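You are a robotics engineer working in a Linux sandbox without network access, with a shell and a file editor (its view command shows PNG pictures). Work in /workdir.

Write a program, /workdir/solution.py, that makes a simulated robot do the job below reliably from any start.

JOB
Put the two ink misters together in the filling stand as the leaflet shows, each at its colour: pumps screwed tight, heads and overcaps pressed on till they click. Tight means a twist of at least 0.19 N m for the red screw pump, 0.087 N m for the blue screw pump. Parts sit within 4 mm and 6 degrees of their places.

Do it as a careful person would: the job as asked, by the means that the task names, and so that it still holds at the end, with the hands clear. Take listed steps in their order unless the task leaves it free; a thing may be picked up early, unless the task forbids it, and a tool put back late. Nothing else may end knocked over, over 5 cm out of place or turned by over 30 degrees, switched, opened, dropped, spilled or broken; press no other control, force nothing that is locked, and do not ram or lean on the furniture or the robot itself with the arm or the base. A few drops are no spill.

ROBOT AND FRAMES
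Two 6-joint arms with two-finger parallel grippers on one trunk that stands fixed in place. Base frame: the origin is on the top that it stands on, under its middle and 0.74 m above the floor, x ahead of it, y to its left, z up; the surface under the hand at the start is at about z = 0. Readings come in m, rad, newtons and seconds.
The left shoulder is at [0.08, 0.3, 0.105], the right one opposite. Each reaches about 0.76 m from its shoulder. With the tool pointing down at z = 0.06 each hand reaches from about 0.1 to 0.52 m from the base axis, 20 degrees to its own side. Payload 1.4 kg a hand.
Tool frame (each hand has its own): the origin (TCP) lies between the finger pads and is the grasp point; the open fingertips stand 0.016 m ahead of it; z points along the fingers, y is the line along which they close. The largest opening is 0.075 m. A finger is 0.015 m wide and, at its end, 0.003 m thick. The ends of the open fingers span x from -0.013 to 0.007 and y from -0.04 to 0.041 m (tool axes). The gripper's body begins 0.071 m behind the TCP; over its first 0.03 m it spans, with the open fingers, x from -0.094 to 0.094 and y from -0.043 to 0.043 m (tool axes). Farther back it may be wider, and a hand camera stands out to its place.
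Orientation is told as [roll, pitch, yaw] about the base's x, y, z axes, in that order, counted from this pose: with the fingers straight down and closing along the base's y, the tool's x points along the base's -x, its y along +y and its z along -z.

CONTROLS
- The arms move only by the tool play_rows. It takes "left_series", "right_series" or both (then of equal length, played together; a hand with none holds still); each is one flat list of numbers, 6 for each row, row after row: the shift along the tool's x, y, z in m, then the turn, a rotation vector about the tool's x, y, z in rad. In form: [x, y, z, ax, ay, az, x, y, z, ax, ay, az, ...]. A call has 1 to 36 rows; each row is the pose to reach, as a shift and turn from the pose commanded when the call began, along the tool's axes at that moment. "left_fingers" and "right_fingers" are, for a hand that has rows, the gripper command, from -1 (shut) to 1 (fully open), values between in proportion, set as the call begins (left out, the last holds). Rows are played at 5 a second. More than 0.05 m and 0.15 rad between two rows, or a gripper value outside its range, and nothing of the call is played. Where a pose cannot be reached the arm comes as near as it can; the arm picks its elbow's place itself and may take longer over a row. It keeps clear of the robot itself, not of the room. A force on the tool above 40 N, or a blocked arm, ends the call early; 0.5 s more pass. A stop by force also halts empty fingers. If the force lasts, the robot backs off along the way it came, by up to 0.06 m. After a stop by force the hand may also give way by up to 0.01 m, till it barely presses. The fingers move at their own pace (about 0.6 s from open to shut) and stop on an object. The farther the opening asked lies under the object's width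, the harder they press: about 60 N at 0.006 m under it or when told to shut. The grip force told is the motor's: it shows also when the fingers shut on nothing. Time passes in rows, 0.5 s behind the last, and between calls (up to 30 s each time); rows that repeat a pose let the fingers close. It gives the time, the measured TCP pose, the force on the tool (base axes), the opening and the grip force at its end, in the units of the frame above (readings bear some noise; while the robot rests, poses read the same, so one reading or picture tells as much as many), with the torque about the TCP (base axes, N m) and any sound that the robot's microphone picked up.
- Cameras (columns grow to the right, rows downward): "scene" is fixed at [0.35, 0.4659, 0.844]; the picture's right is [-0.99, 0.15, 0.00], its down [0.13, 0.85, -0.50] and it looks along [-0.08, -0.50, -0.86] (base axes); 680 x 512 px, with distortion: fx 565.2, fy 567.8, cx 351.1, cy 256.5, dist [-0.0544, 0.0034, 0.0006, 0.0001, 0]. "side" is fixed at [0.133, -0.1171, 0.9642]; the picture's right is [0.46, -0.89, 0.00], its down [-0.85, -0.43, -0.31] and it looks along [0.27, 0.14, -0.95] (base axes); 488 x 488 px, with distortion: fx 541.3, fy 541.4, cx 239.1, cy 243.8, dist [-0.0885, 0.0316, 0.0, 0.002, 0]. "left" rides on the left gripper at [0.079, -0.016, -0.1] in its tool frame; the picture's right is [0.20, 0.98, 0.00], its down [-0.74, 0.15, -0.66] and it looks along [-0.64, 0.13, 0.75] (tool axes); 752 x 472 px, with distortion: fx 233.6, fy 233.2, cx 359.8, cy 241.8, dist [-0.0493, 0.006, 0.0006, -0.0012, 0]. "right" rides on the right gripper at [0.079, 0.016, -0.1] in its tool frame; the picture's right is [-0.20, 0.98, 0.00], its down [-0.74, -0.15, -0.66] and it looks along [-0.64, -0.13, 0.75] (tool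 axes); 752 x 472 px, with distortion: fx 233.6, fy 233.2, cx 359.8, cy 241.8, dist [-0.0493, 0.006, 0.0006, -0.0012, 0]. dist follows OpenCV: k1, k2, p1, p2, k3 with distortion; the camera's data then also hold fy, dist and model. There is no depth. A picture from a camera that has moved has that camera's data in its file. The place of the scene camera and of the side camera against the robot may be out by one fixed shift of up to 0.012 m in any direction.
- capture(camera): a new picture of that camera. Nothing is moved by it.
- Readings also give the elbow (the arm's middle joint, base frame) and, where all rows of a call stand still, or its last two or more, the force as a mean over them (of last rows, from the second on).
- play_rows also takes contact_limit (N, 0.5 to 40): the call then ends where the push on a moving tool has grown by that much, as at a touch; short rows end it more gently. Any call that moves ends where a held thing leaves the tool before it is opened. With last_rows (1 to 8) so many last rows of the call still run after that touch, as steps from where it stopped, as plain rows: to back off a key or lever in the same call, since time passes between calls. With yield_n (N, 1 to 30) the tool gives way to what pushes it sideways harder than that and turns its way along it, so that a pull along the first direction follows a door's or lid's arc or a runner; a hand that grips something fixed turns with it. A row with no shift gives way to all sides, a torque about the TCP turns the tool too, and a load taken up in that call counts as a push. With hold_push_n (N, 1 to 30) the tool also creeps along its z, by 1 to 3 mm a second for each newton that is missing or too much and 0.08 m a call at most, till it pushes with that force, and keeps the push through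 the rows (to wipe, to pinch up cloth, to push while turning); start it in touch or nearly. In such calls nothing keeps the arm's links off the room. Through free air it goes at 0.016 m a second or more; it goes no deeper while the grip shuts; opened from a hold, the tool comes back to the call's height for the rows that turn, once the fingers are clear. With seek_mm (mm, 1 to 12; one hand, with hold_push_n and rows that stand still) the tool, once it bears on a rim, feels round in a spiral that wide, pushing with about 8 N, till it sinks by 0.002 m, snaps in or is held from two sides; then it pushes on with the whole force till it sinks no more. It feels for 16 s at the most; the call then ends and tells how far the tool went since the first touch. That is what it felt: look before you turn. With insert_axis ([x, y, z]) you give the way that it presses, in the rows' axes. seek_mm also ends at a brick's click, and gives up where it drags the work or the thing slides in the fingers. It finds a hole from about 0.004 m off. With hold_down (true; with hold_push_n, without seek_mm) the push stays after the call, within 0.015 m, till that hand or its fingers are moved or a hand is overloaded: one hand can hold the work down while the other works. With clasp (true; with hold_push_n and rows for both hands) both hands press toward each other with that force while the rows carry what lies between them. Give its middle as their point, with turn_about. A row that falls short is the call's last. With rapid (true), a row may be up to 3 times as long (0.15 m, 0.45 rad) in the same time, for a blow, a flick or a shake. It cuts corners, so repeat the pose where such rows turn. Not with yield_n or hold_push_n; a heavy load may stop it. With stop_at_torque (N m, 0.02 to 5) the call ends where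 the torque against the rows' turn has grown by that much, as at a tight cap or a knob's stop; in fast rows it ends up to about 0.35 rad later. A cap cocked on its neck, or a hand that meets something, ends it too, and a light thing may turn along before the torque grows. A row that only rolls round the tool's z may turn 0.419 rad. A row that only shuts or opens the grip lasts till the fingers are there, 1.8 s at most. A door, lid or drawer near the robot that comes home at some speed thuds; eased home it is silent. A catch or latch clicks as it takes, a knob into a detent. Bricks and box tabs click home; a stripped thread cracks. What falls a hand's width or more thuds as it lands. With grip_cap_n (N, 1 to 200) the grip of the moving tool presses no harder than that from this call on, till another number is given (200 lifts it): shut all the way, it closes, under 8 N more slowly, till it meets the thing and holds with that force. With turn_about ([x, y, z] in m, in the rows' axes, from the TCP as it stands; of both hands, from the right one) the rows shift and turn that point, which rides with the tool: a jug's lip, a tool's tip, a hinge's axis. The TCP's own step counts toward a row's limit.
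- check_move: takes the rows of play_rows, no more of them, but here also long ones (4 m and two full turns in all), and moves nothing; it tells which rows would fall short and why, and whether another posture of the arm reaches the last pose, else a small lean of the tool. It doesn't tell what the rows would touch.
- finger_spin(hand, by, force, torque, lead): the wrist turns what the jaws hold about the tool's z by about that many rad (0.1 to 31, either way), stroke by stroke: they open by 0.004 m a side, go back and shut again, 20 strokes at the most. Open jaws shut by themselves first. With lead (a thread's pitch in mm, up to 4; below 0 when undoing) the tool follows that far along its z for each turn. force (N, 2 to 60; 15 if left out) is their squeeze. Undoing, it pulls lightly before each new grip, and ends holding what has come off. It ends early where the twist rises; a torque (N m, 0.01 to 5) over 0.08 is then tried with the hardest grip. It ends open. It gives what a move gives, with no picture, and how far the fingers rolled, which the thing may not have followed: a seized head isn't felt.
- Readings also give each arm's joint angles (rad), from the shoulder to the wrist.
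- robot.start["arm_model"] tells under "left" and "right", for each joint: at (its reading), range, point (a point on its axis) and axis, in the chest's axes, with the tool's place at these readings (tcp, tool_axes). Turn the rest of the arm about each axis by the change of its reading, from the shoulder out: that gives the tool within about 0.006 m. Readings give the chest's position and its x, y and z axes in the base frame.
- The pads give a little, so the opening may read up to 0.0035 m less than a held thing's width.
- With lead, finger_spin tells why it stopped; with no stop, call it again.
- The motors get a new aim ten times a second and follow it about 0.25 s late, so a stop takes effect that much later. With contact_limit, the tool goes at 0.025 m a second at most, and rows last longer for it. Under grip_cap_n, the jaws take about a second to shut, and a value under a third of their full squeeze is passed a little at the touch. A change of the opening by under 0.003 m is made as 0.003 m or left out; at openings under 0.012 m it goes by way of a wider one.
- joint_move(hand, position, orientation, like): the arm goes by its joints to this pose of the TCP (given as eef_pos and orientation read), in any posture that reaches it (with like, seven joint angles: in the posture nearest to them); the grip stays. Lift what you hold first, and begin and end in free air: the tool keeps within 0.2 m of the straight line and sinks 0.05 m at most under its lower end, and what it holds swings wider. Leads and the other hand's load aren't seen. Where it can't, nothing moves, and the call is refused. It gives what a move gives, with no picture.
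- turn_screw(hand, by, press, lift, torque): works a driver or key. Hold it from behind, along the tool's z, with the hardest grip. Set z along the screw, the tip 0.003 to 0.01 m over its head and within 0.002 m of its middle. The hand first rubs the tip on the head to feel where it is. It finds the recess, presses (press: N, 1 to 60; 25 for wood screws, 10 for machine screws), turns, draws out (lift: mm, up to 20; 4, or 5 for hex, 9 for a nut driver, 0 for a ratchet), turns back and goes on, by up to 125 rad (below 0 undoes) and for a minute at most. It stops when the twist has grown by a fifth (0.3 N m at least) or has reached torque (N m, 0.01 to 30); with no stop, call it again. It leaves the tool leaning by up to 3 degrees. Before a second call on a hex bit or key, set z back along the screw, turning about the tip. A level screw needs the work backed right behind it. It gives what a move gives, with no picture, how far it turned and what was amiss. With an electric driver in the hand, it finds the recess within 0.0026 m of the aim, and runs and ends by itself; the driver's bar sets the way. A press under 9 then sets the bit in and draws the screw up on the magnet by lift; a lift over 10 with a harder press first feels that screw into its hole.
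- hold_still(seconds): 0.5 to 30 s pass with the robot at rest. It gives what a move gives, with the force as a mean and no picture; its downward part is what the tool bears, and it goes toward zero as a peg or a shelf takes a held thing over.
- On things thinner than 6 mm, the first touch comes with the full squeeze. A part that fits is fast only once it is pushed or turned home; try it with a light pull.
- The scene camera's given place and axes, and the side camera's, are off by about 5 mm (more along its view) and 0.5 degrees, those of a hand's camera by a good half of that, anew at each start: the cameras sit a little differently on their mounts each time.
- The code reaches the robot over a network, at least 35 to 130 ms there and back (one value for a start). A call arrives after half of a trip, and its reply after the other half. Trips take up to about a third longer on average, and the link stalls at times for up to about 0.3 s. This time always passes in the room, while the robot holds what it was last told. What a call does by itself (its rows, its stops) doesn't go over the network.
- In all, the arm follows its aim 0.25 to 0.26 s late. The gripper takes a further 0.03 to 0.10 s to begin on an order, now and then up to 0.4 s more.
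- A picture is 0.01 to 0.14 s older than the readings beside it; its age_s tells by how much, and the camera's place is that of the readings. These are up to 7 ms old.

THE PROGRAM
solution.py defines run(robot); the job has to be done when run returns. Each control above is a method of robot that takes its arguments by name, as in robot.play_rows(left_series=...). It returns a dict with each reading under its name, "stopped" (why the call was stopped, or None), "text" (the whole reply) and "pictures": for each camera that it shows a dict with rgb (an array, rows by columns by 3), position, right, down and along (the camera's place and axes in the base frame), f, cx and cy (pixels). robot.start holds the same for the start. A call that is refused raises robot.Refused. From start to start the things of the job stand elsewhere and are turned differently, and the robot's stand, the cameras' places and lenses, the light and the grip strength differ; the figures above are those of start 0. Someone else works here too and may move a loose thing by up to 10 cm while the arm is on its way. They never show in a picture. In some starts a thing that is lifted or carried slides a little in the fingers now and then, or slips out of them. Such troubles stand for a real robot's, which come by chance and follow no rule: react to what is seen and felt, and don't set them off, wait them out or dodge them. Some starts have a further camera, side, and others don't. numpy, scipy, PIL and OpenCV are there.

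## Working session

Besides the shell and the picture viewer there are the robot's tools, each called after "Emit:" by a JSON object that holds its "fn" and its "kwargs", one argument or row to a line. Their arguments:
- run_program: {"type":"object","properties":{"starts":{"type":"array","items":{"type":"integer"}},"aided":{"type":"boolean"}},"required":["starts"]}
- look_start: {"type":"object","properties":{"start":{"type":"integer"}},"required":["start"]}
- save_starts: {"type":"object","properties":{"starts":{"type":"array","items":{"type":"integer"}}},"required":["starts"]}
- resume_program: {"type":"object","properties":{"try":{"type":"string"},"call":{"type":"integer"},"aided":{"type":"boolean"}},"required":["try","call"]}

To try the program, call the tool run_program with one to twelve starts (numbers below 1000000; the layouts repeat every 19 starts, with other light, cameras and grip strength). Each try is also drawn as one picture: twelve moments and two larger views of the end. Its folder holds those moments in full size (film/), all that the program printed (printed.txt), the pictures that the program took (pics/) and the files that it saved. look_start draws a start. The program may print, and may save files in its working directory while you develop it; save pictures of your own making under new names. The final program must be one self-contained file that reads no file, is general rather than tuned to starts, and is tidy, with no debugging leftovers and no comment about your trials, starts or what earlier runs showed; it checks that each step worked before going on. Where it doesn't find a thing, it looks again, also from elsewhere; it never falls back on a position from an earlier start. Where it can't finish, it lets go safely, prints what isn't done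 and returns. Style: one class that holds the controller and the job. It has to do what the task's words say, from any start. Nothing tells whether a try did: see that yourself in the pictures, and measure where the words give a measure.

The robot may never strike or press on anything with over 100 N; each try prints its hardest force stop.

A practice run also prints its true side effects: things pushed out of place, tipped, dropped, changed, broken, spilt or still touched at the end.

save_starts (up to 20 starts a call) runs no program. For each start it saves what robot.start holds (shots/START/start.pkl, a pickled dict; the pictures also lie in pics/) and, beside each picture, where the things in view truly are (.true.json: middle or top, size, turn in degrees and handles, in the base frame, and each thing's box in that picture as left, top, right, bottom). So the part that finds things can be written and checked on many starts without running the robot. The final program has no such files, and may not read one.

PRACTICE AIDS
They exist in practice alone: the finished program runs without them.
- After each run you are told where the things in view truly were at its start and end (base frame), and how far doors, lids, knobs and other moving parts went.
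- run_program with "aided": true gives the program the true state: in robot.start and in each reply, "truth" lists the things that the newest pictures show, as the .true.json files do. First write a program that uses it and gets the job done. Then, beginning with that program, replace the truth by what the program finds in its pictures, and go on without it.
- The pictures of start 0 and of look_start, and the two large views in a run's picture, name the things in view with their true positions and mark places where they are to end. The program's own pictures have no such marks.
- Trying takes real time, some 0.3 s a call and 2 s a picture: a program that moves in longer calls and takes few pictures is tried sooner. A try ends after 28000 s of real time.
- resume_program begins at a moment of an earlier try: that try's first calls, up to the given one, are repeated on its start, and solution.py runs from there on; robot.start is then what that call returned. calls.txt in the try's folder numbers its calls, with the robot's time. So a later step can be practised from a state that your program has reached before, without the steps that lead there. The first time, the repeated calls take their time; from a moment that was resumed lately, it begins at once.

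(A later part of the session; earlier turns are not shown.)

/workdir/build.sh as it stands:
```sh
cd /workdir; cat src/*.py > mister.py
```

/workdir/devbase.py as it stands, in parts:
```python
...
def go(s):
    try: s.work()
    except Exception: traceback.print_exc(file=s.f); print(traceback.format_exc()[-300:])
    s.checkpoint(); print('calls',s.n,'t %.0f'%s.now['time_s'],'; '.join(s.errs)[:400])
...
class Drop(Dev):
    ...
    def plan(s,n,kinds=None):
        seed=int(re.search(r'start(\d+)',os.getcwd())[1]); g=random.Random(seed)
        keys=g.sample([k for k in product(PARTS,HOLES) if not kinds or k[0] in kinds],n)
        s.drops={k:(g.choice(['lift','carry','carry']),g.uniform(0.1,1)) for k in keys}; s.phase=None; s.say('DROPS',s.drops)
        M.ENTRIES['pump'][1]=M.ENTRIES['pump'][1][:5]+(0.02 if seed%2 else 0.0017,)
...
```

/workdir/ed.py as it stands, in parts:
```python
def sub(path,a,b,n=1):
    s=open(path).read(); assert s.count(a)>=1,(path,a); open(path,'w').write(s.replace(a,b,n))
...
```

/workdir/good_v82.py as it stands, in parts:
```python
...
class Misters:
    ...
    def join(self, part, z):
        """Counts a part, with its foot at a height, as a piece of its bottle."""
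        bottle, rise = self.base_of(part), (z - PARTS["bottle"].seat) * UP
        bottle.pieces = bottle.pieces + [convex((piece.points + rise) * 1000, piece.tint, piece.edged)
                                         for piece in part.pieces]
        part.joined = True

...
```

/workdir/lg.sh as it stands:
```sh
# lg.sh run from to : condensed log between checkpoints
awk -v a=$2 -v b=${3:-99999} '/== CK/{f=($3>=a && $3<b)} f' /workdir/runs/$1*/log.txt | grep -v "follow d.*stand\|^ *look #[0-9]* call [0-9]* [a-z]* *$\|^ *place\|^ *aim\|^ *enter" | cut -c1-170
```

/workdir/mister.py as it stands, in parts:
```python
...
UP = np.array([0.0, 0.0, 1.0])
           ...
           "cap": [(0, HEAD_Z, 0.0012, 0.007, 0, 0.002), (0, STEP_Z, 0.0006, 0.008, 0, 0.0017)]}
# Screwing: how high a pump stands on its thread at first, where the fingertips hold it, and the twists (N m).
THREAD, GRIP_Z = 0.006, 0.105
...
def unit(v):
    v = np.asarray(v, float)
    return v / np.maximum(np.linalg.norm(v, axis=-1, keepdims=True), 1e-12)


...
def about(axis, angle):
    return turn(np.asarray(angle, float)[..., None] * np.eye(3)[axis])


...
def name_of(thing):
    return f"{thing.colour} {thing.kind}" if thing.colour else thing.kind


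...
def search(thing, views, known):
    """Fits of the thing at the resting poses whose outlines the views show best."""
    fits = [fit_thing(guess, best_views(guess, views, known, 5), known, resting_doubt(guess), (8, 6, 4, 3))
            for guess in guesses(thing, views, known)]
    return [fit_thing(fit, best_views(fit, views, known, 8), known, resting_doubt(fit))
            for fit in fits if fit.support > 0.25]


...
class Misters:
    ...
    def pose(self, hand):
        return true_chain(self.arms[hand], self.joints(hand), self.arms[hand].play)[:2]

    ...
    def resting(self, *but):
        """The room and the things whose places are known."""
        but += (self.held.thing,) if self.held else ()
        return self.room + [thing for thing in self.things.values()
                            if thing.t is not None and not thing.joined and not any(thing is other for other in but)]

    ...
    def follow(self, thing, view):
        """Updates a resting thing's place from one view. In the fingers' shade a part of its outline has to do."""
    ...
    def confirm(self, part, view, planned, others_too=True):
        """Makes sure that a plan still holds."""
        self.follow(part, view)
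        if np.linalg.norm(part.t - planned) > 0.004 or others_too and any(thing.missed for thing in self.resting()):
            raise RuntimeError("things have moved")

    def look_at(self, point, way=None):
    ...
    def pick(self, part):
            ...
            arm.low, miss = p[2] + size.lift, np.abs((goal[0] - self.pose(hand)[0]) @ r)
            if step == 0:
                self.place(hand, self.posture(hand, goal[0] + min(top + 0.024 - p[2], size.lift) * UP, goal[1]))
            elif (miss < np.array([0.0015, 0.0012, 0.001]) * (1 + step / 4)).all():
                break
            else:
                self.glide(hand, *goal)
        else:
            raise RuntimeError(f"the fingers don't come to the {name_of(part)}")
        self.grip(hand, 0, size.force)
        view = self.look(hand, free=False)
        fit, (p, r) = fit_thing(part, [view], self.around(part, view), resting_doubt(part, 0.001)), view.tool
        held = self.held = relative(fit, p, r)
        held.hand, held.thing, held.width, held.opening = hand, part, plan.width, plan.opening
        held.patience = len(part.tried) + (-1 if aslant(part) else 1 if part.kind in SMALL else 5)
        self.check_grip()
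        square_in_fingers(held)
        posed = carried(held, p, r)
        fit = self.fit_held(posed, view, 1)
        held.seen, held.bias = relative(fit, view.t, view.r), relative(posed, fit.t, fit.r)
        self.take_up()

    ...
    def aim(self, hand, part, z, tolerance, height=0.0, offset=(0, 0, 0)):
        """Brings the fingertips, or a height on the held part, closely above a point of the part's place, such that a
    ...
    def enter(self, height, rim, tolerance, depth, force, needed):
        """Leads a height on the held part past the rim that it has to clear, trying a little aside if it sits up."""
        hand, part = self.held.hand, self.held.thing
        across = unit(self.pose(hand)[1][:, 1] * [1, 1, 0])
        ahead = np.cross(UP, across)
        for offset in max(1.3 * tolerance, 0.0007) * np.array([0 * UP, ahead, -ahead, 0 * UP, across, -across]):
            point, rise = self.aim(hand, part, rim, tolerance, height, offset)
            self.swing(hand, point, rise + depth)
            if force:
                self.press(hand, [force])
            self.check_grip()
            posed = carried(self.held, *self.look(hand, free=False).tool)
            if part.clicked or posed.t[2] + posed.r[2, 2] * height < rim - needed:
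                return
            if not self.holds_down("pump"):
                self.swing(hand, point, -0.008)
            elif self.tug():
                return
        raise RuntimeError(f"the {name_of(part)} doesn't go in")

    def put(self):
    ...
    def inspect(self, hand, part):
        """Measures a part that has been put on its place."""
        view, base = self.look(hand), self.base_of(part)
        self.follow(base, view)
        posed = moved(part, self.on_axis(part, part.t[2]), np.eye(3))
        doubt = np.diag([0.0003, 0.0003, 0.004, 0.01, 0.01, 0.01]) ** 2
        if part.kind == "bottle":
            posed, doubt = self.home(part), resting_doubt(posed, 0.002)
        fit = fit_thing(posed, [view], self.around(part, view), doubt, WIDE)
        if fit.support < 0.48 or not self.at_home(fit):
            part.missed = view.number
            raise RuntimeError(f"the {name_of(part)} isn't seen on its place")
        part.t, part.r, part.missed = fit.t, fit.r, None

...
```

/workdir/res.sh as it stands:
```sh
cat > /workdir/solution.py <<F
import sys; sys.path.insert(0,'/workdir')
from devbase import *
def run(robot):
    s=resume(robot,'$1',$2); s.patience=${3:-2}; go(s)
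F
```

```bash
cd /workdir && cat ed.py && cat > /tmp/x.py <<'E'
from ed import *
sub(H,'''# Screwing: how high''','''# Where a part that sits up on a rim is tried (steps aside, their direction in degrees): near at first, then farther.
ASIDE = (((0, 0), (1, 270), (1, 90), (0, 0), (1, 0), (1, 180)), ((0, 0), *product([1.8], (270, 90, 330, 150, 210, 30))))
# Screwing: how high''')
sub(C,'''        across = unit(self.pose(hand)[1][:, 1] * [1, 1, 0])
        ahead = np.cross(UP, across)
        for offset in max(1.3 * tolerance, 0.0007) * np.array([0 * UP, ahead, -ahead, 0 * UP, across, -across]):
            point, rise = self.aim(hand, part, rim, tolerance, height, offset)
''','''        step = max(1.3 * tolerance, 0.0007) * unit(self.pose(hand)[1][:, 1] * [1, 1, 0])
        for steps, angle in ASIDE[self.held.rounds % 2]:
            point, rise = self.aim(hand, part, rim, tolerance, height, steps * about(2, np.radians(angle)) @ step)
''')
sub(C,'''                return
        raise RuntimeError(f"the {name_of(part)} doesn't go in")''','''                return
        self.held.rounds += 1
        raise RuntimeError(f"the {name_of(part)} doesn't go in")''')
sub(C,'''        held.hand, held.thing, held.width, held.opening = hand, part, plan.width, plan.opening
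''','''        held.hand, held.thing, held.width, held.opening, held.rounds = hand, part, plan.width, plan.opening, 0
''')
sub(C,'''        """Makes sure that a plan still holds."""
        self.follow(part, view)
        if np.linalg.norm(part.t - planned) > 0.004 or others_too and any(thing.missed for thing in self.resting()):
            raise RuntimeError("things have moved")
''','''        """Makes sure that a plan still holds. One view tells no height, so a part that is off is looked for anew."""
        self.follow(part, view)
        if np.linalg.norm(part.t - planned) > 0.004:
            part.missed = view.number
        if part.missed or others_too and any(thing.missed for thing in self.resting()):
            raise RuntimeError("things have moved")
''')
sub(C,'''        else:
            raise RuntimeError(f"the fingers don't come to the {name_of(part)}")''','''        else:
            part.missed = view.number
            raise RuntimeError(f"the fingers don't come to the {name_of(part)}")''')
E
sh py /tmp/x.py && sh build.sh && diff good_v82.py mister.py; awk 'length>120' mister.py; sh res.sh 083_start59 437 12
```

```text
def sub(path,a,b,n=1):
    s=open(path).read(); assert s.count(a)>=1,(path,a); open(path,'w').write(s.replace(a,b,n))
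def between(path,a,b,new):
    s=open(path).read(); i=s.index(a); j=s.index(b,i) if b else len(s); open(path,'w').write(s[:i]+new+s[j:])
H,V,S,E,P,C=['/workdir/src/'+n for n in ('10_head.py','20_view.py','30_shapes.py','40_seeing.py','45_planning.py','50_control.py')]
38a39,40
> # Where a part that sits up on a rim is tried (steps aside, their direction in degrees): near at first, then farther.
> ASIDE = (((0, 0), (1, 270), (1, 90), (0, 0), (1, 0), (1, 180)), ((0, 0), *product([1.8], (270, 90, 330, 150, 210, 30))))
1189c1191
<         """Makes sure that a plan still holds."""
---
>         """Makes sure that a plan still holds. One view tells no height, so a part that is off is looked for anew."""
1191c1193,1195
<         if np.linalg.norm(part.t - planned) > 0.004 or others_too and any(thing.missed for thing in self.resting()):
---
>         if np.linalg.norm(part.t - planned) > 0.004:
>             part.missed = view.number
>         if part.missed or others_too and any(thing.missed for thing in self.resting()):
1452a1457
>             part.missed = view.number
1458c1463
<         held.hand, held.thing, held.width, held.opening = hand, part, plan.width, plan.opening
---
>         held.hand, held.thing, held.width, held.opening, held.rounds = hand, part, plan.width, plan.opening, 0
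1602,1605c1607,1609
<         across = unit(self.pose(hand)[1][:, 1] * [1, 1, 0])
<         ahead = np.cross(UP, across)
<         for offset in max(1.3 * tolerance, 0.0007) * np.array([0 * UP, ahead, -ahead, 0 * UP, across, -across]):
<             point, rise = self.aim(hand, part, rim, tolerance, height, offset)
---
>         step = max(1.3 * tolerance, 0.0007) * unit(self.pose(hand)[1][:, 1] * [1, 1, 0])
>         for steps, angle in ASIDE[self.held.rounds % 2]:
>             point, rise = self.aim(hand, part, rim, tolerance, height, steps * about(2, np.radians(angle)) @ step)
1616a1621
>         self.held.rounds += 1
```

Emit:
{"fn": "resume_program", "kwargs": {
  "try": "083_start59",
  "call": 437,
  "aided": true
}}

```text
start 59: the program ran to its end; ended at 1345 s after 57 calls; force stops 0; side effects: none; picture: runs/085_start59/film.png
truly, at the start (base frame, m): filling stand middle [0.291, 0.074, 0.023], turned 150.0 degrees; red spray bottle middle [0.455, 0.09, 0.051], turned -100.0 degrees; blue spray bottle middle [0.35, 0.264, 0.051], turned 82.0 degrees; red screw pump middle [0.425, -0.173, 0.066], turned -90.0 degrees; red spray head middle [0.282, -0.033, 0.015], turned -62.0 degrees; red overcap middle [0.367, 0.323, 0.021], turned 123.0 degrees; blue screw pump middle [0.425, -0.107, 0.066], turned -90.0 degrees; blue spray head middle [0.289, 0.206, 0.015], turned 41.0 degrees; blue overcap middle [0.455, 0.02, 0.024], turned -90.0 degrees; pump rack middle [0.425, -0.14, 0.045], turned -90.0 degrees; mister project board middle [0.355, 0.1, 0.004], turned -90.0 degrees; mister leaflet middle [0.625, 0.1, 0.133], turned -90.0 degrees; folded teal t-shirt middle [0.326, -0.704, 0.01], turned -91.0 degrees; folded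 teal t-shirt middle [0.321, -0.709, 0.03], turned -89.0 degrees
truly, at the end (base frame, m): filling stand middle [0.291, 0.074, 0.023], turned 150.0 degrees; red spray bottle middle [0.328, 0.045, 0.055], turned 56.0 degrees; blue spray bottle middle [0.247, 0.09, 0.055], turned -140.0 degrees; red screw pump middle [0.328, 0.045, 0.072], turned 119.0 degrees; red spray head middle [0.328, 0.045, 0.121], turned -60.0 degrees; red overcap middle [0.328, 0.045, 0.12], turned 84.0 degrees; blue screw pump middle [0.247, 0.09, 0.072], turned 127.0 degrees; blue spray head middle [0.247, 0.09, 0.121], turned 28.0 degrees; blue overcap middle [0.247, 0.09, 0.12], turned -111.0 degrees; pump rack middle [0.425, -0.14, 0.045], turned -90.0 degrees; mister project board middle [0.355, 0.1, 0.004], turned -90.0 degrees; folded teal t-shirt middle [0.321, -0.709, 0.03], turned -89.0 degrees; folded teal t-shirt middle [0.326, -0.704, 0.01], turned -91.0 degrees; mister leaflet middle [0.625, 0.1, 0.133], turned -90.0 degrees
Both misters are put together.
calls 494 t 1345 440:things have moved
```

```bash
cd /workdir && cp good_v82.py solution.py && cat runs/085_start59/log.txt | grep -v "^ *look #\|^ *place\|^ *aim\|^ *enter" | cut -c1-150 | head -70
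```

```text
== CK 437 t=1187 real 0 blue cap
pick blue_cap
 grip 438 left 0.0415 p [477.6 136.3 139.6] l33 F [ 3.2 -0.3  0.6] Mz 0.0 op 41.6 g0
 fly 439 left . p [493.1  78.   85. ] l9 F [ 0.6 -0.6  1.1] Mz 0.01 op 41.6 g0
 follow d [-2.7  4.3 -0. ] sup 0.72 blue cap [493.4  84.1   3.4] t0.7 TRUE [494.2  86.1   8.5] t0 y-91
!!  things have moved
recover
== CK 440 t=1194 real 6 blue cap
look_at [492.4  83.6  15.4]
 fly 441 left . p [259.3 359.6 167.6] l0 F [ 1.6 -0.4  0.3] Mz -0.04 op 41.6 g0
 fly 442 right . p [464.1  35.1 145.6] l35 F [-0.2  0.   1. ] Mz -0.01 op 43.3 g0
found blue cap [494.5  86.1   8. ] t0.0 TRUE [494.2  86.1   8.5] t0 y-91
tell_ends blue_cap
== CK 443 t=1205 real 13 blue cap
pick blue_cap
 grip 444 left 0.0415 p [258.8 359.3 167. ] l0 F [ 1.1 -0.4  1.7] Mz -0.01 op 41.6 g0
 fly 445 right . p [ 259.6 -357.9  167.3] l5 F [1.  0.9 1. ] Mz 0.01 op 43.3 g0
 fly 446 left . p [492.6  89.9  83.4] l30 F [ 1.1 -0.4 -0.2] Mz 0.02 op 41.6 g0
 follow d [-0.1  0.  -0. ] sup 0.92 blue cap [494.4  86.1   8. ] t0.0 TRUE [494.2  86.1   8.5] t0 y-91
 glide 448 err [ 0.6 -0.2 -0.4] p [491.7  87.6  62.6] l30 F [-0.2 -0.2  1.1] Mz 0.05 op 41.6 g0
 follow d [-0.1  0.  -0. ] sup 0.72 blue cap [494.3  86.2   8. ] t0.0 TRUE [494.2  86.1   8.5] t0 y-91
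 glide 453 err [-1.6  0.3 -1. ] p [490.1  88.9  31.1] l30 F [-0.2  0.6  0.9] Mz 0.0 op 41.6 g0
 follow d [ 0.2  0.1 -0. ] sup 0.81 blue cap [494.5  86.3   8. ] t0.0 TRUE [494.2  86.1   8.5] t0 y-91
 grip 455 left 0 12 p [489.7  89.   28.8] l30 F [-1.2 -0.5  3.2] Mz 0.03 op 25.2 g8
 glide 457 err [-0.7  1.1 -2.4] p [489.   90.2  74.5] l29 F [-0.3 -0.8 -1.1] Mz 0.02 op 25.2 g9
== CK 457 t=1247 real 39 blue cap
put
 fly 458 left . p [247.4  89.1 176.4] l31 F [ 1.5 -1.   0.9] Mz -0.05 op 25.2 g8
   hold sup 0.84 /37 blue cap [250.8  84.7 155.3] t1.4 TRUE [250.3  85.4 155.5] t1 y-111
   follow d [-0.1  0.1 -0. ] sup 0.80 blue bottle [242.5  90.5  12. ] t0.0 TRUE [243.2  90.1  12. ] t0 y-141
   glide 460 err [-1.5  2.1 -3.1] p [237.1  97.5 151. ] l31 F [ 1.3 -0.1  1. ] Mz 0.0 op 25.2 g8
   hold sup 0.79 /30 blue cap [241.9  90.3 132.7] t1.4 TRUE [241.3  90.4 133.5] t1 y-111
   follow d [0. 0. 0.] sup 0.79 blue bottle [242.5  90.5  12. ] t0.0 TRUE [243.2  90.1  12. ] t0 y-141
  swing 463 left [ 6.   0.2 21.1] 0.01272 p [240.7  94.1 140.8] l28 F [ 0.5 -0.1 -1.1] Mz 0.01 op 25.2 g8
   hold sup 0.75 /28 blue cap [242.7  89.6 119.3] t1.5 TRUE [243.4  89.6 119.5] t2 y-111
   follow d [-0.   0.1  0. ] sup 0.79 blue bottle [242.5  90.6  12. ] t0.0 TRUE [243.2  90.1  12. ] t0 y-141
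   hold sup 0.71 /27 blue cap [242.5  92.5 115.4] t1.0 TRUE [242.3  92.4 115.5] t1 y-110
   follow d [-0.1 -0.1  0. ] sup 0.77 blue bottle [242.4  90.5  12. ] t0.0 TRUE [243.2  90.1  12. ] t0 y-141
   hold sup 0.78 /28 blue cap [242.   90.8 117. ] t1.5 TRUE [242.3  91.4 117.5] t1 y-111
   follow d [0.1 0.  0. ] sup 0.78 blue bottle [242.5  90.6  12. ] t0.0 TRUE [243.2  90.1  12. ] t0 y-141
  swing 473 left [ 6.   0.1 21. ] 0.01401 p [240.3  93.3 126.3] l29 F [-1.4  2.7  2.2] Mz -0.03 op 25.2 g9
 release
  grip 475 left 0.0415 p [240.1  92.8 124.2] l28 F [ 0.2 -0.8  0. ] Mz 0.01 op 41.2 g0
  glide 476 err [ 1.3 -0.4 -1.5] p [241.4  92.4 168.5] l28 F [-1.3  1.6 -1.2] Mz 0.0 op 41.2 g0
 follow d [-0.5  0.   0. ] sup 0.75 blue bottle [242.   90.6  12. ] t0.0 TRUE [242.2  90.1  12. ] t0 y-140
 inspect sup 0.87/46 blue cap [241.9  90.5 105.3] t0.1 TRUE [242.2  90.1 105.5] t0 y-111 
== CK 477 t=1301 real 87 blue cap
press_home blue_cap
 grip 478 left 0 20 p [241.3  93.1 168.6] l28 F [-1.7  2.6 -1.1] Mz -0.01 op 0.0 g0
 fly 479 left . p [242.7  89.2 182.9] l13 F [-1.1  1.8 -1.7] Mz -0.06 op 0.0 g0
  follow d [-0.1 -0.   0. ] sup 0.70 blue bottle [242.   90.5  12. ] t0.0 TRUE [242.2  90.1  12. ] t0 y-140
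  glide 481 err [ 0.4 -0.2 -1. ] p [243.4  88.7 158.6] l14 F [ 0.9 -2.1  1.1] Mz 0.01 op 0.0 g0
  follow d [ 0.1 -0.1  0. ] sup 0.69 blue bottle [242.1  90.5  12. ] t0.0 TRUE [242.2  90.1  12. ] t0 y-140
 swing 486 left [ 7.  0. 16.] 0.01031 p [244.5  86.  153.5] l13 F [-1.2  1.   3.1] Mz 0.02 op 0.0 g0
 push 487 left . 10 p [244.   86.  152.6] l13 F [ 1.2  0.  11.2] Mz -0.04 op 0.0 g0
 push 488 left . 16 p [243.9  86.8 151.5] l13 F [-0.3 -0.1 18.9] Mz -0.01 op 0.0 g0
  [489 play_rows] None ['heard: snap']
 push 489 left . 22 p [242.2  87.3 148.9] l12 F [ 0.3  0.3 22.3] Mz -0.01 op 0.0 g0
 push 490 left . 0 p [243.8  86.2 153. ] l13 F [-0.3  0.7  1.8] Mz -0.02 op 0.0 g0
 glide 491 err [ 0.3  0.7 -1.8] p [244.2  86.9 181. ] l13 F [-0.5  1.6 -0.8] Mz 0.0 op 0.0 g0
 grip 492 left 0.05 p [243.6  87.4 181.6] l12 F [-1.7  1.5 -0.7] Mz 0.01 op 49.8 g0
 follow d [ 0.1 -0.   0. ] sup 0.70 blue bottle [242.1  90.4  12. ] t0.0 TRUE [242.2  90.1  12. ] t0 y-140
 inspect sup 0.84/46 blue cap [242.1  90.4 104.7] t0.0 TRUE [242.2  90.1 104.5] t0 y-111 
recover
fly 494 left . p [261.4 354.7 164.5] l1 F [ 1.3 -0.1  0.9] Mz 0.04 op 49.8 g0
```

```bash
cd /workdir && md5sum solution.py good_v82.py mister.py && cat >> devbase.py <<'E'
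class Biased(Dev):
    """aims the narrow entries off by a fixed amount, to practise the retries"""
    def aim(s,hand,part,z,tolerance,height=0.0,offset=(0,0,0)):
        if s.held and tolerance<0.001 and part.colour=='blue':
            a=random.Random(re.search(r'start(\d+)',os.getcwd())[1]+part.kind).uniform(0,6.283)
            offset=np.asarray(offset,float)+{'bottle':0.0018,'pump':0.0015,'head':0.0013,'cap':0.0015}[part.kind]*np.array([np.cos(a),np.sin(a),0])
        return super().aim(hand,part,z,tolerance,height,offset)
E
cat > solution.py <<'E'
import sys; sys.path.insert(0,'/workdir')
from devbase import *
def run(robot):
    s=Biased(robot); s.patience=14; go(s)
E
```

```text
5524e2c5b386f589a77224cd40c964dd  solution.py
5524e2c5b386f589a77224cd40c964dd  good_v82.py
4ef6d3c9e7efec2d050fd445d971f847  mister.py
```

Emit:
{"fn": "run_program", "kwargs": {
  "starts": [1002,1005,1014,1047],
  "aided": true
}}

```text
start 1002: the program ran to its end; ended at 1207 s after 476 calls; force stops 0; side effects: none; picture: runs/086_start1002/film.png
truly, at the start (base frame, m): filling stand middle [0.242, 0.02, 0.023], turned 88.0 degrees; red spray bottle middle [0.243, 0.262, 0.051], turned 116.0 degrees; blue spray bottle middle [0.423, 0.203, 0.051], turned 156.0 degrees; red screw pump middle [0.375, -0.223, 0.066], turned -90.0 degrees; red spray head middle [0.244, -0.128, 0.015], turned 93.0 degrees; red overcap middle [0.304, 0.265, 0.021], turned -5.0 degrees; blue screw pump middle [0.375, -0.157, 0.066], turned -90.0 degrees; blue spray head middle [0.309, 0.207, 0.015], turned -62.0 degrees; blue overcap middle [0.392, -0.076, 0.021], turned -6.0 degrees; pump rack middle [0.375, -0.19, 0.045], turned -90.0 degrees; mister project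 board middle [0.305, 0.05, 0.004], turned -90.0 degrees; mister leaflet middle [0.575, 0.05, 0.133], turned -90.0 degrees
truly, at the end (base frame, m): filling stand middle [0.242, 0.02, 0.023], turned 88.0 degrees; red spray bottle middle [0.233, -0.025, 0.055], turned -162.0 degrees; blue spray bottle middle [0.234, 0.065, 0.055], turned -52.0 degrees; red screw pump middle [0.233, -0.025, 0.072], turned 133.0 degrees; red spray head middle [0.233, -0.025, 0.121], turned 141.0 degrees; red overcap middle [0.233, -0.025, 0.12], turned 125.0 degrees; blue screw pump middle [0.234, 0.065, 0.072], turned 131.0 degrees; blue spray head middle [0.234, 0.065, 0.121], turned -63.0 degrees; blue overcap middle [0.234, 0.065, 0.12], turned -164.0 degrees; pump rack middle [0.375, -0.19, 0.045], turned -90.0 degrees; mister project board middle [0.305, 0.05, 0.004], turned -90.0 degrees; folded teal t-shirt middle [0.271, -0.759, 0.03], turned -89.0 degrees; folded teal t-shirt middle [0.276, -0.754, 0.01], turned -91.0 degrees; mister leaflet middle [0.575, 0.05, 0.133], turned -90.0 degrees
Both misters are put together.
calls 476 t 1207

start 1005: the program ran to its end; ended at 1391 s after 556 calls; force stops 0; side effects: none; picture: runs/086_start1005/film.png
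truly, at the start (base frame, m): filling stand middle [0.255, 0.089, 0.023], turned 176.0 degrees; red spray bottle middle [0.423, 0.078, 0.051], turned 14.0 degrees; blue spray bottle middle [0.383, 0.02, 0.051], turned -166.0 degrees; red screw pump middle [0.375, -0.223, 0.066], turned -90.0 degrees; red spray head middle [0.268, -0.124, 0.015], turned 155.0 degrees; red overcap middle [0.327, 0.215, 0.021], turned 149.0 degrees; blue screw pump middle [0.375, -0.157, 0.066], turned -90.0 degrees; blue spray head middle [0.275, 0.18, 0.015], turned -90.0 degrees; blue overcap middle [0.353, -0.086, 0.021], turned -178.0 degrees; pump rack middle [0.375, -0.19, 0.045], turned -90.0 degrees; mister project board middle [0.305, 0.05, 0.004], turned -90.0 degrees; mister leaflet middle [0.575, 0.05, 0.133], turned -90.0 degrees
truly, at the end (base frame, m): filling stand middle [0.255, 0.089, 0.023], turned 176.0 degrees; red spray bottle middle [0.3, 0.077, 0.055], turned -120.0 degrees; blue spray bottle middle [0.21, 0.085, 0.055], turned 73.0 degrees; red screw pump middle [0.3, 0.077, 0.072], turned 147.0 degrees; red spray head middle [0.3, 0.077, 0.121], turned -156.0 degrees; red overcap middle [0.3, 0.077, 0.12], turned 79.0 degrees; blue screw pump middle [0.21, 0.085, 0.072], turned 180.0 degrees; blue spray head middle [0.21, 0.085, 0.121], turned -111.0 degrees; blue overcap middle [0.21, 0.085, 0.12], turned -97.0 degrees; pump rack middle [0.376, -0.19, 0.045], turned -90.0 degrees; mister project board middle [0.305, 0.05, 0.004], turned -90.0 degrees; folded teal t-shirt middle [0.271, -0.759, 0.03], turned -89.0 degrees; folded teal t-shirt middle [0.276, -0.754, 0.01], turned -91.0 degrees; mister leaflet middle [0.575, 0.05, 0.133], turned -90.0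 degrees
Both misters are put together.
calls 556 t 1391 217:the fingers don't come to the blue pump

start 1014: the program ran to its end; ended at 1337 s after 553 calls; force stops 0; side effects: none; picture: runs/086_start1014/film.png
truly, at the start (base frame, m): filling stand middle [0.282, 0.013, 0.023], turned 76.0 degrees; red spray bottle middle [0.383, 0.049, 0.051], turned 1.0 degrees; blue spray bottle middle [0.381, -0.02, 0.051], turned -155.0 degrees; red screw pump middle [0.425, -0.273, 0.066], turned -90.0 degrees; red spray head middle [0.281, -0.13, 0.015], turned -114.0 degrees; red overcap middle [0.285, 0.179, 0.021], turned -167.0 degrees; blue screw pump middle [0.425, -0.207, 0.066], turned -90.0 degrees; blue spray head middle [0.325, 0.13, 0.015], turned -90.0 degrees; blue overcap middle [0.481, -0.041, 0.021], turned 166.0 degrees; pump rack middle [0.425, -0.24, 0.045], turned -90.0 degrees; mister project board middle [0.355, 0.0, 0.004], turned -90.0 degrees; mister leaflet middle [0.625, 0.0, 0.133], turned -90.0 degrees
truly, at the end (base frame, m): filling stand middle [0.282, 0.013, 0.023], turned 75.0 degrees; red spray bottle middle [0.264, -0.03, 0.055], turned -148.0 degrees; blue spray bottle middle [0.287, 0.058, 0.055], turned 16.0 degrees; red screw pump middle [0.264, -0.03, 0.072], turned 142.0 degrees; red spray head middle [0.264, -0.03, 0.121], turned -75.0 degrees; red overcap middle [0.264, -0.03, 0.12], turned 165.0 degrees; blue screw pump middle [0.287, 0.058, 0.072], turned 130.0 degrees; blue overcap middle [0.287, 0.058, 0.12], turned -169.0 degrees; pump rack middle [0.425, -0.24, 0.045], turned -90.0 degrees; mister project board middle [0.355, 0.0, 0.004], turned -90.0 degrees
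Both misters are put together.
calls 553 t 1337 319:things have moved; 494:the blue cap doesn't go in; 536:the blue cap isn't seen on its place

start 1047: the program ran to its end; ended at 1175 s after 460 calls; force stops 0; side effects: none; picture: runs/086_start1047/film.png
truly, at the start (base frame, m): filling stand middle [0.291, 0.074, 0.023], turned 150.0 degrees; red spray bottle middle [0.455, 0.09, 0.051], turned -100.0 degrees; blue spray bottle middle [0.35, 0.264, 0.051], turned 82.0 degrees; red screw pump middle [0.425, -0.173, 0.066], turned -90.0 degrees; red spray head middle [0.282, -0.033, 0.015], turned -62.0 degrees; red overcap middle [0.367, 0.323, 0.021], turned 123.0 degrees; blue screw pump middle [0.425, -0.107, 0.066], turned -90.0 degrees; blue spray head middle [0.289, 0.206, 0.015], turned 41.0 degrees; blue overcap middle [0.455, 0.02, 0.024], turned -90.0 degrees; pump rack middle [0.425, -0.14, 0.045], turned -90.0 degrees; mister project board middle [0.355, 0.1, 0.004], turned -90.0 degrees; mister leaflet middle [0.625, 0.1, 0.133], turned -90.0 degrees; folded teal t-shirt middle [0.326, -0.704, 0.01], turned -91.0 degrees; folded teal t-shirt middle [0.321, -0.709, 0.03], turned -89.0 degrees
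truly, at the end (base frame, m): filling stand middle [0.291, 0.074, 0.023], turned 150.0 degrees; red spray bottle middle [0.326, 0.043, 0.055], turned 70.0 degrees; blue spray bottle middle [0.248, 0.091, 0.055], turned -131.0 degrees; red screw pump middle [0.326, 0.043, 0.072], turned 124.0 degrees; red spray head middle [0.326, 0.043, 0.121], turned -69.0 degrees; red overcap middle [0.326, 0.043, 0.12], turned 92.0 degrees; blue screw pump middle [0.248, 0.091, 0.072], turned 124.0 degrees; blue spray head middle [0.248, 0.091, 0.121], turned 69.0 degrees; blue overcap middle [0.248, 0.091, 0.12], turned -88.0 degrees; pump rack middle [0.425, -0.14, 0.045], turned -90.0 degrees; mister project board middle [0.355, 0.1, 0.004], turned -90.0 degrees; folded teal t-shirt middle [0.321, -0.709, 0.03], turned -89.0 degrees; folded teal t-shirt middle [0.326, -0.704, 0.01], turned -91.0 degrees; mister leaflet middle [0.625, 0.1, 0.133], turned -90.0 degrees
Both misters are put together.
calls 460 t 1175
```

```bash
cd /workdir && cp good_v82.py solution.py && ls -d runs/086* && cat > /tmp/e.py <<'E'
import re,glob,sys
for f in sorted(glob.glob('/workdir/runs/%s*/log.txt'%sys.argv[1])):
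    L=open(f).read().split('\n'); out=[]; cur=None; part=''
    for l in L:
        s=l.strip()
        if s.startswith('=='): cur=None; part=' '.join(s.split()[-2:])
        elif s.startswith('enter'): cur=[part,s.split()[2],0]; out.append(cur)
        elif cur and l.startswith('  aim'): cur[2]+=1
    print(f.split('/')[-2],[tuple(c) for c in out if c[2]>1])
E
python3 /tmp/e.py 086
```

```text
runs/086_start1002
runs/086_start1005
runs/086_start1014
runs/086_start1047
086_start1002 []
086_start1005 [('blue pump', '0.098', 5)]
086_start1014 [('blue cap', '0.111', 6), ('blue cap', '0.111', 5)]
086_start1047 [('red cap', '0.111', 2)]
```

```bash
cd /workdir && sh lg.sh 086_start1014 300 | cut -c1-150 | grep -v "follow d.*bottle" | head -170
```

```text
== CK 315 t=765 real 640 red head
== CK 315 t=765 real 640 blue head
tell_ends blue_head
== CK 315 t=765 real 640 blue head
pick blue_head
 grip 316 left 0.03 p [255.6 362.3 165.1] l1 F [ 0.5 -0.2 -0.2] Mz -0.01 op 30.0 g0
 fly 317 right . p [ 260.  -360.8  166.1] l5 F [1.7 0.2 1.9] Mz 0.02 op 30.3 g0
 fly 318 left . p [318.7 129.7  65.6] l10 F [0.3 0.1 0.5] Mz 0.0 op 30.0 g0
 look #80 call 319 left  ['red cap']
 follow d [-0.3  0.5 -0. ] sup 0.75 blue head [319.9 130.3   8. ] t0.0 TRUE [320.2 129.9   8.5] t0 y-90
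!!  things have moved
recover
== CK 319 t=780 real 655 blue head
look_at [341.9 206.9  21. ]
 fly 320 left . p [303.5 245.  145.1] l33 F [ 1.  -0.8  0.6] Mz 0.02 op 30.0 g0
found red cap [375.4 222.9  21. ] t90.0 TRUE [371.7 200.9  20. ] t90 y123
pick blue_head
 grip 322 left 0.022 p [304.4 244.7 144.9] l34 F [ 1.9 -0.6  1.1] Mz 0.05 op 21.8 g0
 fly 323 left . p [316.4 129.3  63.6] l19 F [-0.2 -0.1  0.8] Mz -0.04 op 21.8 g0
 follow d [ 0.  -0.1 -0. ] sup 0.80 blue head [319.9 130.1   8. ] t0.0 TRUE [320.2 129.9   8.5] t0 y-90
 glide 325 err [ 1.1  0.4 -2.9] p [317.7 128.3  42.3] l20 F [ 0.1 -0.4  0.5] Mz -0.03 op 21.8 g0
 follow d [-0.  -0.1 -0. ] sup 0.79 blue head [319.9 130.1   8. ] t0.0 TRUE [320.2 129.9   8.5] t0 y-90
 glide 328 err [-1.1  1.5 -1.3] p [315.2 128.9  25.8] l20 F [-1.   0.   0.8] Mz -0.02 op 21.8 g0
 follow d [0.2 0.4 0. ] sup 0.64 0.64 blue head [320.1 130.5   8. ] t0.0 TRUE [320.2 129.9   8.5] t0 y-90
 glide 330 err [0.  0.6 0.3] p [316.6 128.4  27.5] l20 F [-0.2 -0.6 -0.9] Mz 0.03 op 21.8 g0
 follow d [0. 0. 0.] sup 0.46 0.49 blue head [320.1 130.5   8. ] t0.0 TRUE [320.2 129.9   8.5] t0 y-90
 grip 332 left 0 30 p [317.  128.1  27.7] l20 F [-0.5 -0.4  0.2] Mz 0.01 op 13.3 g28
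 glide 334 err [-0.4  0.3  1.1] p [316.6 128.4  58.3] l20 F [ 0.5  0.5 -1.4] Mz 0.0 op 13.3 g28
== CK 334 t=811 real 681 blue head
put
 fly 335 left . p [278.8  68.6 154.3] l17 F [-0.1  0.3 -0.6] Mz 0.05 op 13.3 g27
   hold sup 0.73 /24 blue head [280.7  65.9 134.8] t2.6 TRUE [281.6  65.  135.5] t3 y-168
   glide 337 err [0.3 0.9 2.5] p [279.5  64.  146.7] l22 F [ 1.7 -1.7  1.1] Mz 0.0 op 13.3 g28
   hold sup 0.60 0.64 0.60 0.18 0.42 /23 blue head [281.7  59.6 124.7] t1.0 TRUE [281.3  59.9 125.5] t1 y-168
  swing 341 left [ 2.5 -0.2 19.7] 0.01372 p [279.9  62.  133.6] l19 F [-1.8  2.3  2.2] Mz 0.0 op 13.3 g27
 push 343 left . 8 p [278.9  61.5 132.7] l19 F [ 0.6  1.  10. ] Mz 0.0 op 13.3 g28
 push 344 left . 14 p [278.3  61.4 131.8] l19 F [ 0.5 -0.5 16.6] Mz -0.03 op 13.3 g27
  [345 play_rows] None ['heard: snap']
 push 345 left . 20 p [276.3  62.9 127.5] l18 F [ 0.8 -0.6 19.5] Mz -0.04 op 13.7 g31
 push 346 left . 0 p [279.9  63.2 128.5] l18 F [-0.5 -0.3  0.2] Mz 0.0 op 13.3 g28
 release
  grip 347 left 0.03 p [279.9  63.1 128.6] l18 F [ 1.   0.7 -0.5] Mz -0.04 op 30.3 g0
  glide 348 err [-0.3 -0.4 -0.7] p [279.6  62.6 162.8] l19 F [-1.6  1.6 -2. ] Mz 0.02 op 30.3 g0
 inspect sup 0.69/30 blue head [281.4  59.7 113.9] t0.0 TRUE [282.2  59.9 114.5] t0 y-164 
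== CK 349 t=842 real 714 blue head
== CK 349 t=842 real 714 red cap
tell_ends red_cap
== CK 349 t=842 real 714 red cap
pick red_cap
 grip 350 left 0.047 p [280.   62.7 163.2] l19 F [-0.8  0.8 -1.4] Mz 0.02 op 47.4 g0
 fly 351 left . p [362.  211.5  81.2] l1 F [ 1.  -0.6  0.8] Mz 0.03 op 47.4 g0
 follow d [ 0.3 -0.3  0. ] sup 0.91 red cap [375.6 222.6  21. ] t90.0 TRUE [371.7 200.9  20. ] t90 y123
 glide 353 err [ 0.3 -2.1 -0.5] p [363.1 212.2  57.5] l1 F [-0.2 -0.1  0.9] Mz 0.07 op 47.4 g0
 follow d [-0.   0.1  0. ] sup 0.89 red cap [375.6 222.6  21. ] t90.0 TRUE [371.7 200.9  20. ] t90 y123
 glide 356 err [ 0.2 -2.   0.9] p [362.8 212.9  30. ] l0 F [-0.6 -0.3  1.7] Mz -0.02 op 47.4 g0
 follow d [ 0.2  0.2 -0. ] sup 0.90 red cap [375.8 222.8  21. ] t90.0 TRUE [371.7 200.9  20. ] t90 y123
 glide 358 err [-0.4 -0.7  0.3] p [362.5 213.5  28.9] l0 F [-0.3  0.3  0.7] Mz -0.03 op 47.4 g0
 follow d [-0. -0. -0.] sup 0.87 red cap [375.8 222.8  21. ] t90.0 TRUE [371.7 200.9  20. ] t90 y123
 grip 360 left 0 12 p [362.7 213.1  28.7] l0 F [ 0.4 -0.2  3.2] Mz 0.04 op 30.7 g14
 glide 362 err [ 0.2  1.1 -1.7] p [362.8 214.2  72.3] l0 F [-0.1 -0.4 -0.6] Mz -0.01 op 30.7 g14
== CK 362 t=873 real 744 red cap
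put
 set_aside
  fly 363 left . p [317.1 177.2  80.3] l1 F [-0.6 -1.3  1.1] Mz -0.03 op 30.7 g14
  hold sup 0.86 /46 red cap [301.5 176.5  72.5] t89.3 TRUE [318.  192.4  72. ] t90 y-93
  glide 365 err [-0.2 -1.8 -1.1] p [317.4 176.8  47.2] l0 F [-0.1 -0.1  1.6] Mz 0.0 op 30.7 g14
  hold sup 0.85 /47 red cap [301.5 178.1  40.1] t89.9 TRUE [317.2 194.4  39. ] t90 y-90
  glide 368 err [ 0.3 -0.5  0.7] p [318.  178.5  29.9] l0 F [0.2 0.  0.7] Mz -0.02 op 30.7 g14
  release
   grip 369 left 0.047 p [318.  178.5  29. ] l0 F [ 0.  -0.6  1.3] Mz -0.03 op 46.6 g0
   glide 370 err [ 0.9  0.2 -0.1] p [318.9 178.6  73.1] l0 F [-0.3 -0.6 -0.7] Mz 0.01 op 46.6 g0
== CK 370 t=900 real 778 red cap
look_at [317.6 178.3  22. ]
 fly 371 left . p [263.9 178.2 145.9] l33 F [ 1.3 -0.4  1.5] Mz 0.0 op 46.6 g0
 look #98 call 372 left  ['red cap']
look_at [316.2 178.4  21. ]
 fly 373 left . p [278.3 216.1 145.2] l33 F [ 1.7 -0.7  2.3] Mz 0.03 op 46.6 g0
found red cap [331.8 178.5  21. ] t90.0 TRUE [317.2 194.4  20. ] t90 y-90
tell_ends red_cap
== CK 374 t=907 real 784 red cap
pick red_cap
 grip 375 left 0.0415 p [278.7 215.3 145.4] l34 F [ 1.5 -1.1  1.3] Mz 0.03 op 41.4 g0
 fly 376 left . p [320.7 178.9  80.9] l10 F [0.4 0.  0.6] Mz -0.04 op 41.4 g0
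 follow d [0.8 0.  0. ] sup 0.92 red cap [301.6 178.7  21. ] t90.0 TRUE [317.2 194.4  20. ] t90 y-90
 glide 378 err [0.6 1.6 1.1] p [319.8 180.4  59.3] l10 F [-0.4  0.2  0.2] Mz 0.0 op 41.4 g0
 follow d [ 0.1 -0.  -0. ] sup 0.92 red cap [301.6 178.6  21. ] t90.0 TRUE [317.2 194.4  20. ] t90 y-90
 glide 381 err [-0.6  0.5  1. ] p [318.4 179.6  30.4] l10 F [-0.2 -0.5  1.1] Mz 0.02 op 41.4 g0
 follow d [-0.1  0.  -0. ] sup 0.79 red cap [301.5 178.7  21. ] t90.0 TRUE [317.2 194.4  20. ] t90 y-90
 grip 383 left 0 12 p [318.4 179.9  28.9] l10 F [-1.1 -0.7  1.1] Mz 0.03 op 25.2 g9
 glide 385 err [-0.8  0.  -1.4] p [317.5 179.9  72.5] l11 F [-0.1 -0.1 -1.2] Mz -0.01 op 25.2 g10
== CK 385 t=930 real 800 red cap
put
 fly 386 left . p [251.7 -25.2 170.5] l79 F [0.7 0.1 1. ] Mz -0.02 op 25.2 g10
   hold SLID [ 0.7  0.1 -1.2] [ 0.1 -0.  -0.2] sup 0.68 /33 red cap [256.9 -27.5 152.6] t0.8 TRUE [259.5 -28.2 153.5] t1 y165
   glide 388 err [ 1.4 -0.7  0.7] p [253.7 -26.3 151.2] l81 F [-0.1 -0.4  0.6] Mz 0.01 op 25.2 g10
   hold sup 0.67 /33 red cap [257.1 -30.4 132.6] t0.9 TRUE [258.5 -30.2 133.5] t1 y165
   hold sup 0.68 /33 red cap [257.3 -28.  132.5] t0.9 TRUE [258.5 -28.2 134.5] t1 y165
  swing 394 left [16.9 -0.5  9.3] 0.01245 p [252.4 -25.7 137.7] l79 F [0.2 0.4 1.7] Mz 0.01 op 25.2 g9
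  look #107 call 395 left UNGAUGED 
   look #108 call 396 left UNGAUGED 
   hold sup 0.61 0.67 0.68 0.30 0.25 /33 red cap [257.2 -28.4 119.2] t1.3 TRUE [259.5 -29.2 120.5] t1 y165
   look #109 call 398 left UNGAUGED 
   hold sup 0.66 /33 red cap [256.9 -28.8 116.8] t1.0 TRUE [258.5 -29.2 118.5] t1 y165
  swing 399 left [17.2 -0.3  9.2] 0.01378 p [252.  -26.3 121.7] l79 F [0.1 1.3 1. ] Mz -0.01 op 25.2 g10
  look #110 call 400 left UNGAUGED 
 release
  grip 401 left 0.0415 p [252.2 -26.3 120.7] l79 F [-1.5  1.2  1. ] Mz 0.01 op 41.1 g0
  glide 402 err [-1.4  0.1 -0.4] p [250.8 -26.3 165.8] l79 F [-0.6  0.  -1.2] Mz 0.0 op 41.1 g0
 inspect sup 0.80/50 red cap [256.2 -28.6 104.6] t0.2 TRUE [258.2 -30.1 105.5] t0 y165 
== CK 403 t=972 real 838 red cap
press_home red_cap
 grip 404 left 0 20 p [251.6 -25.4 166.3] l79 F [ 0.8  0.2 -1.2] Mz -0.01 op 0.0 g6
 fly 405 left . p [255.5 -26.9 186. ] l22 F [-1.9  2.7 -1.3] Mz 0.07 op 0.0 g6
  glide 407 err [-0.8 -1.8 -0.5] p [257.1 -30.7 158.2] l23 F [ 0.4 -1.8  1.3] Mz -0.05 op 0.0 g6
 swing 410 left [ 7.  0. 16.] 0.009567 p [258.1 -30.4 152.7] l22 F [-2.4  2.5  1.1] Mz 0.02 op 0.0 g6
 push 411 left . 10 p [258.3 -29.7 151.1] l22 F [-0.5 -0.8 13.1] Mz -0.01 op 0.0 g6
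 push 412 left . 16 p [256.6 -29.8 149.9] l21 F [ 0.1 -0.6 18.2] Mz 0.02 op 0.0 g6
  [413 play_rows] None ['heard: snap']
 push 413 left . 22 p [255.3 -27.3 145.9] l20 F [-1.1  1.  22.2] Mz 0.0 op 0.0 g6
 push 414 left . 0 p [258.7 -29.9 152.3] l22 F [0.3 0.9 2. ] Mz -0.03 op 0.0 g6
 glide 415 err [-1.   1.1 -0. ] p [257.7 -28.7 182. ] l22 F [-0.7  2.3 -2. ] Mz 0.03 op 0.0 g7
 grip 416 left 0.05 p [257.7 -28.6 182.2] l22 F [-1.4  1.7 -1.6] Mz 0.01 op 50.0 g0
 inspect sup 0.87/46 red cap [258.7 -29.4 104.5] t0.1 TRUE [259.2 -30.1 104.5] t0 y165 
== CK 417 t=1002 real 858 blue cap
tell_ends blue_cap
 look_at [459.7 -36.8  21. ] [-869.6  209.3  447.2]
  fly 418 left . p [400.  -21.2 145.3] l33 F [-2.6  1.4 -0.2] Mz -0.07 op 50.0 g0
 follow d [-0.5 -0.3 -0. ] sup 0.91 blue cap [491.1 -44.8  21. ] t90.0 TRUE [491.3 -44.8  21. ] t90 y166
 look_at [493.1 -45.3  21. ] [ 867.7 -217.2  447.2]
  fly 420 left . p [258.6 360.7 166.2] l2 F [1.8 0.4 0.8] Mz 0.0 op 50.0 g0
  fly 421 right . p [ 475.9 -101.2  147.4] l34 F [-2.1 -1.5 -1. ] Mz 0.0 op 30.3 g0
 follow d [-0.  0.  0.] sup 0.88 blue cap [491.1 -44.7  21. ] t90.0 TRUE [491.3 -44.8  21. ] t90 y166
 look_at [459.1 -36.7  21. ] [-867.5  217.7  447.2]
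  fly 423 right . p [408.4 -23.  134.2] l33 F [1.4 2.5 1.5] Mz 0.02 op 30.3 g0
 follow d [-0.1 -0.3 -0. ] sup 0.90 blue cap [490.9 -45.   21. ] t90.0 TRUE [491.3 -44.8  21. ] t90 y166
== CK 424 t=1017 real 867 blue cap
pick blue_cap
 grip 425 left 0.0415 p [258.  360.5 165.5] l2 F [0.5 0.  1.3] Mz 0.02 op 41.8 g0
 fly 426 right . p [ 260.5 -360.9  167. ] l5 F [1.2 0.1 0.5] Mz -0.01 op 30.3 g0
 fly 427 left . p [470.4 -37.2  85.4] l40 F [-0.1 -0.2  1.5] Mz -0.04 op 41.8 g0
 follow d [-0.3 -0.   0. ] sup 0.89 blue cap [490.7 -45.   21. ] t90.0 TRUE [491.3 -44.8  21. ] t90 y166
 glide 429 err [4.  1.4 3.3] p [473.4 -37.4  61.2] l41 F [0.1 0.  1. ] Mz -0.05 op 41.8 g0
 follow d [-0.3  0.4 -0. ] sup 0.66 blue cap [490.3 -44.6  21. ] t90.0 TRUE [491.3 -44.8  21. ] t90 y166
 glide 432 err [1.  0.7 1.8] p [470.  -37.9  29.2] l40 F [-0.3 -0.2  1.3] Mz 0.01 op 41.8 g0
 follow d [0. 0. 0.] sup 0.56 0.58 blue cap [490.3 -44.6  21. ] t90.0 TRUE [491.3 -44.8  21. ] t90 y166
 glide 434 err [ 0.9  2.1 -2.3] p [469.1 -36.8  24.6] l40 F [ 0.1 -1.   3. ] Mz 0.01 op 41.8 g0
 follow d [0. 0. 0.] sup 0.58 0.59 blue cap [490.3 -44.6  21. ] t90.0 TRUE [491.3 -44.8  21. ] t90 y166
 glide 436 err [ 0.2  1.7 -0.5] p [468.8 -37.7  26.8] l40 F [-1.9  1.9 -0.9] Mz 0.0 op 41.8 g0
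 follow d [0. 0. 0.] sup 0.57 0.57 blue cap [490.3 -44.6  21. ] t90.0 TRUE [491.3 -44.8  21. ] t90 y166
 grip 438 left 0 12 p [469.5 -38.5  28.7] l40 F [-1.7  2.1  0.7] Mz -0.01 op 24.4 g9
 glide 440 err [ 0.9  1.8 -3. ] p [470.4 -36.7  69.2] l40 F [ 0.  -0.1 -1. ] Mz 0.0 op 24.4 g9
== CK 440 t=1047 real 887 blue cap
put
 fly 441 left . p [275.4  55.3 166.3] l49 F [-0.6 -2.5  0.9] Mz 0.01 op 24.4 g9
   hold SLID [-1.4  0.2 -0.2] [-0.1  0.1  0.1] sup 0.75 /44 blue cap [282.4  57.1 144.3] t1.4 TRUE [283.5  57.  143.5] t1 y-165
   glide 443 err [ 1.1  1.1 -4.4] p [274.8  58.5 150.6] l50 F [ 0.4 -0.5  1.2] Mz 0.01 op 24.4 g9
   hold sup 0.76 /43 blue cap [280.1  59.1 132.9] t1.2 TRUE [280.5  59.  132.5] t1 y-165
  swing 448 left [-12.8  -0.2  19.5] 0.0129 p [274.5  55.8 139.9] l50 F [-0.1  1.2 -1.1] Mz 0.02 op 24.4 g9
   hold sup 0.80 /41 blue cap [280.6  57.9 118.1] t2.0 TRUE [281.8  57.  117.5] t2 y-165
   hold sup 0.81 /42 blue cap [282.2  57.  116.3] t1.1 TRUE [282.5  57.  115.5] t1 y-165
  swing 453 left [-12.4  -0.1  19.4] 0.0133 p [278.9  54.7 133.8] l52 F [-0.7  1.8  3. ] Mz 0.05 op 24.1 g8
  swing 455 left [-12.4  -0.1  19.4] -0.008 p [277.1  55.3 138.2] l51 F [-1.   0.1 -1. ] Mz -0.03 op 24.1 g8
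   hold sup 0.76 /42 blue cap [283.8  57.2 116. ] t1.0 TRUE [284.   57.1 115.5] t3 y-167
   hold sup 0.74 /43 blue cap [281.7  57.2 117.6] t1.1 TRUE [282.3  57.1 116.5] t4 y-168
  swing 460 left [-12.6  -0.   19.4] 0.01458 p [278.7  55.3 133.7] l52 F [-2.1  2.   2.6] Mz 0.02 op 24.1 g9
  swing 462 left [-12.6  -0.   19.4] -0.008 p [276.7  55.7 138.4] l51 F [-0.4 -0.8 -0.2] Mz 0.0 op 24.1 g8
   hold sup 0.78 /42 blue cap [283.3  57.5 116.2] t0.9 TRUE [284.   57.1 115.5] t3 y-167
   hold sup 0.75 /42 blue cap [283.3  58.1 117.4] t1.0 TRUE [284.3  58.1 116.5] t4 y-168
   hold sup 0.77 /42 blue cap [282.5  58.2 117.4] t1.2 TRUE [283.3  58.2 116.5] t4 y-167
  swing 471 left [-11.9  -0.2  19.2] 0.01439 p [279.5  56.2 133.8] l53 F [-0.4  2.8  4. ] Mz 0.03 op 24.1 g8
```

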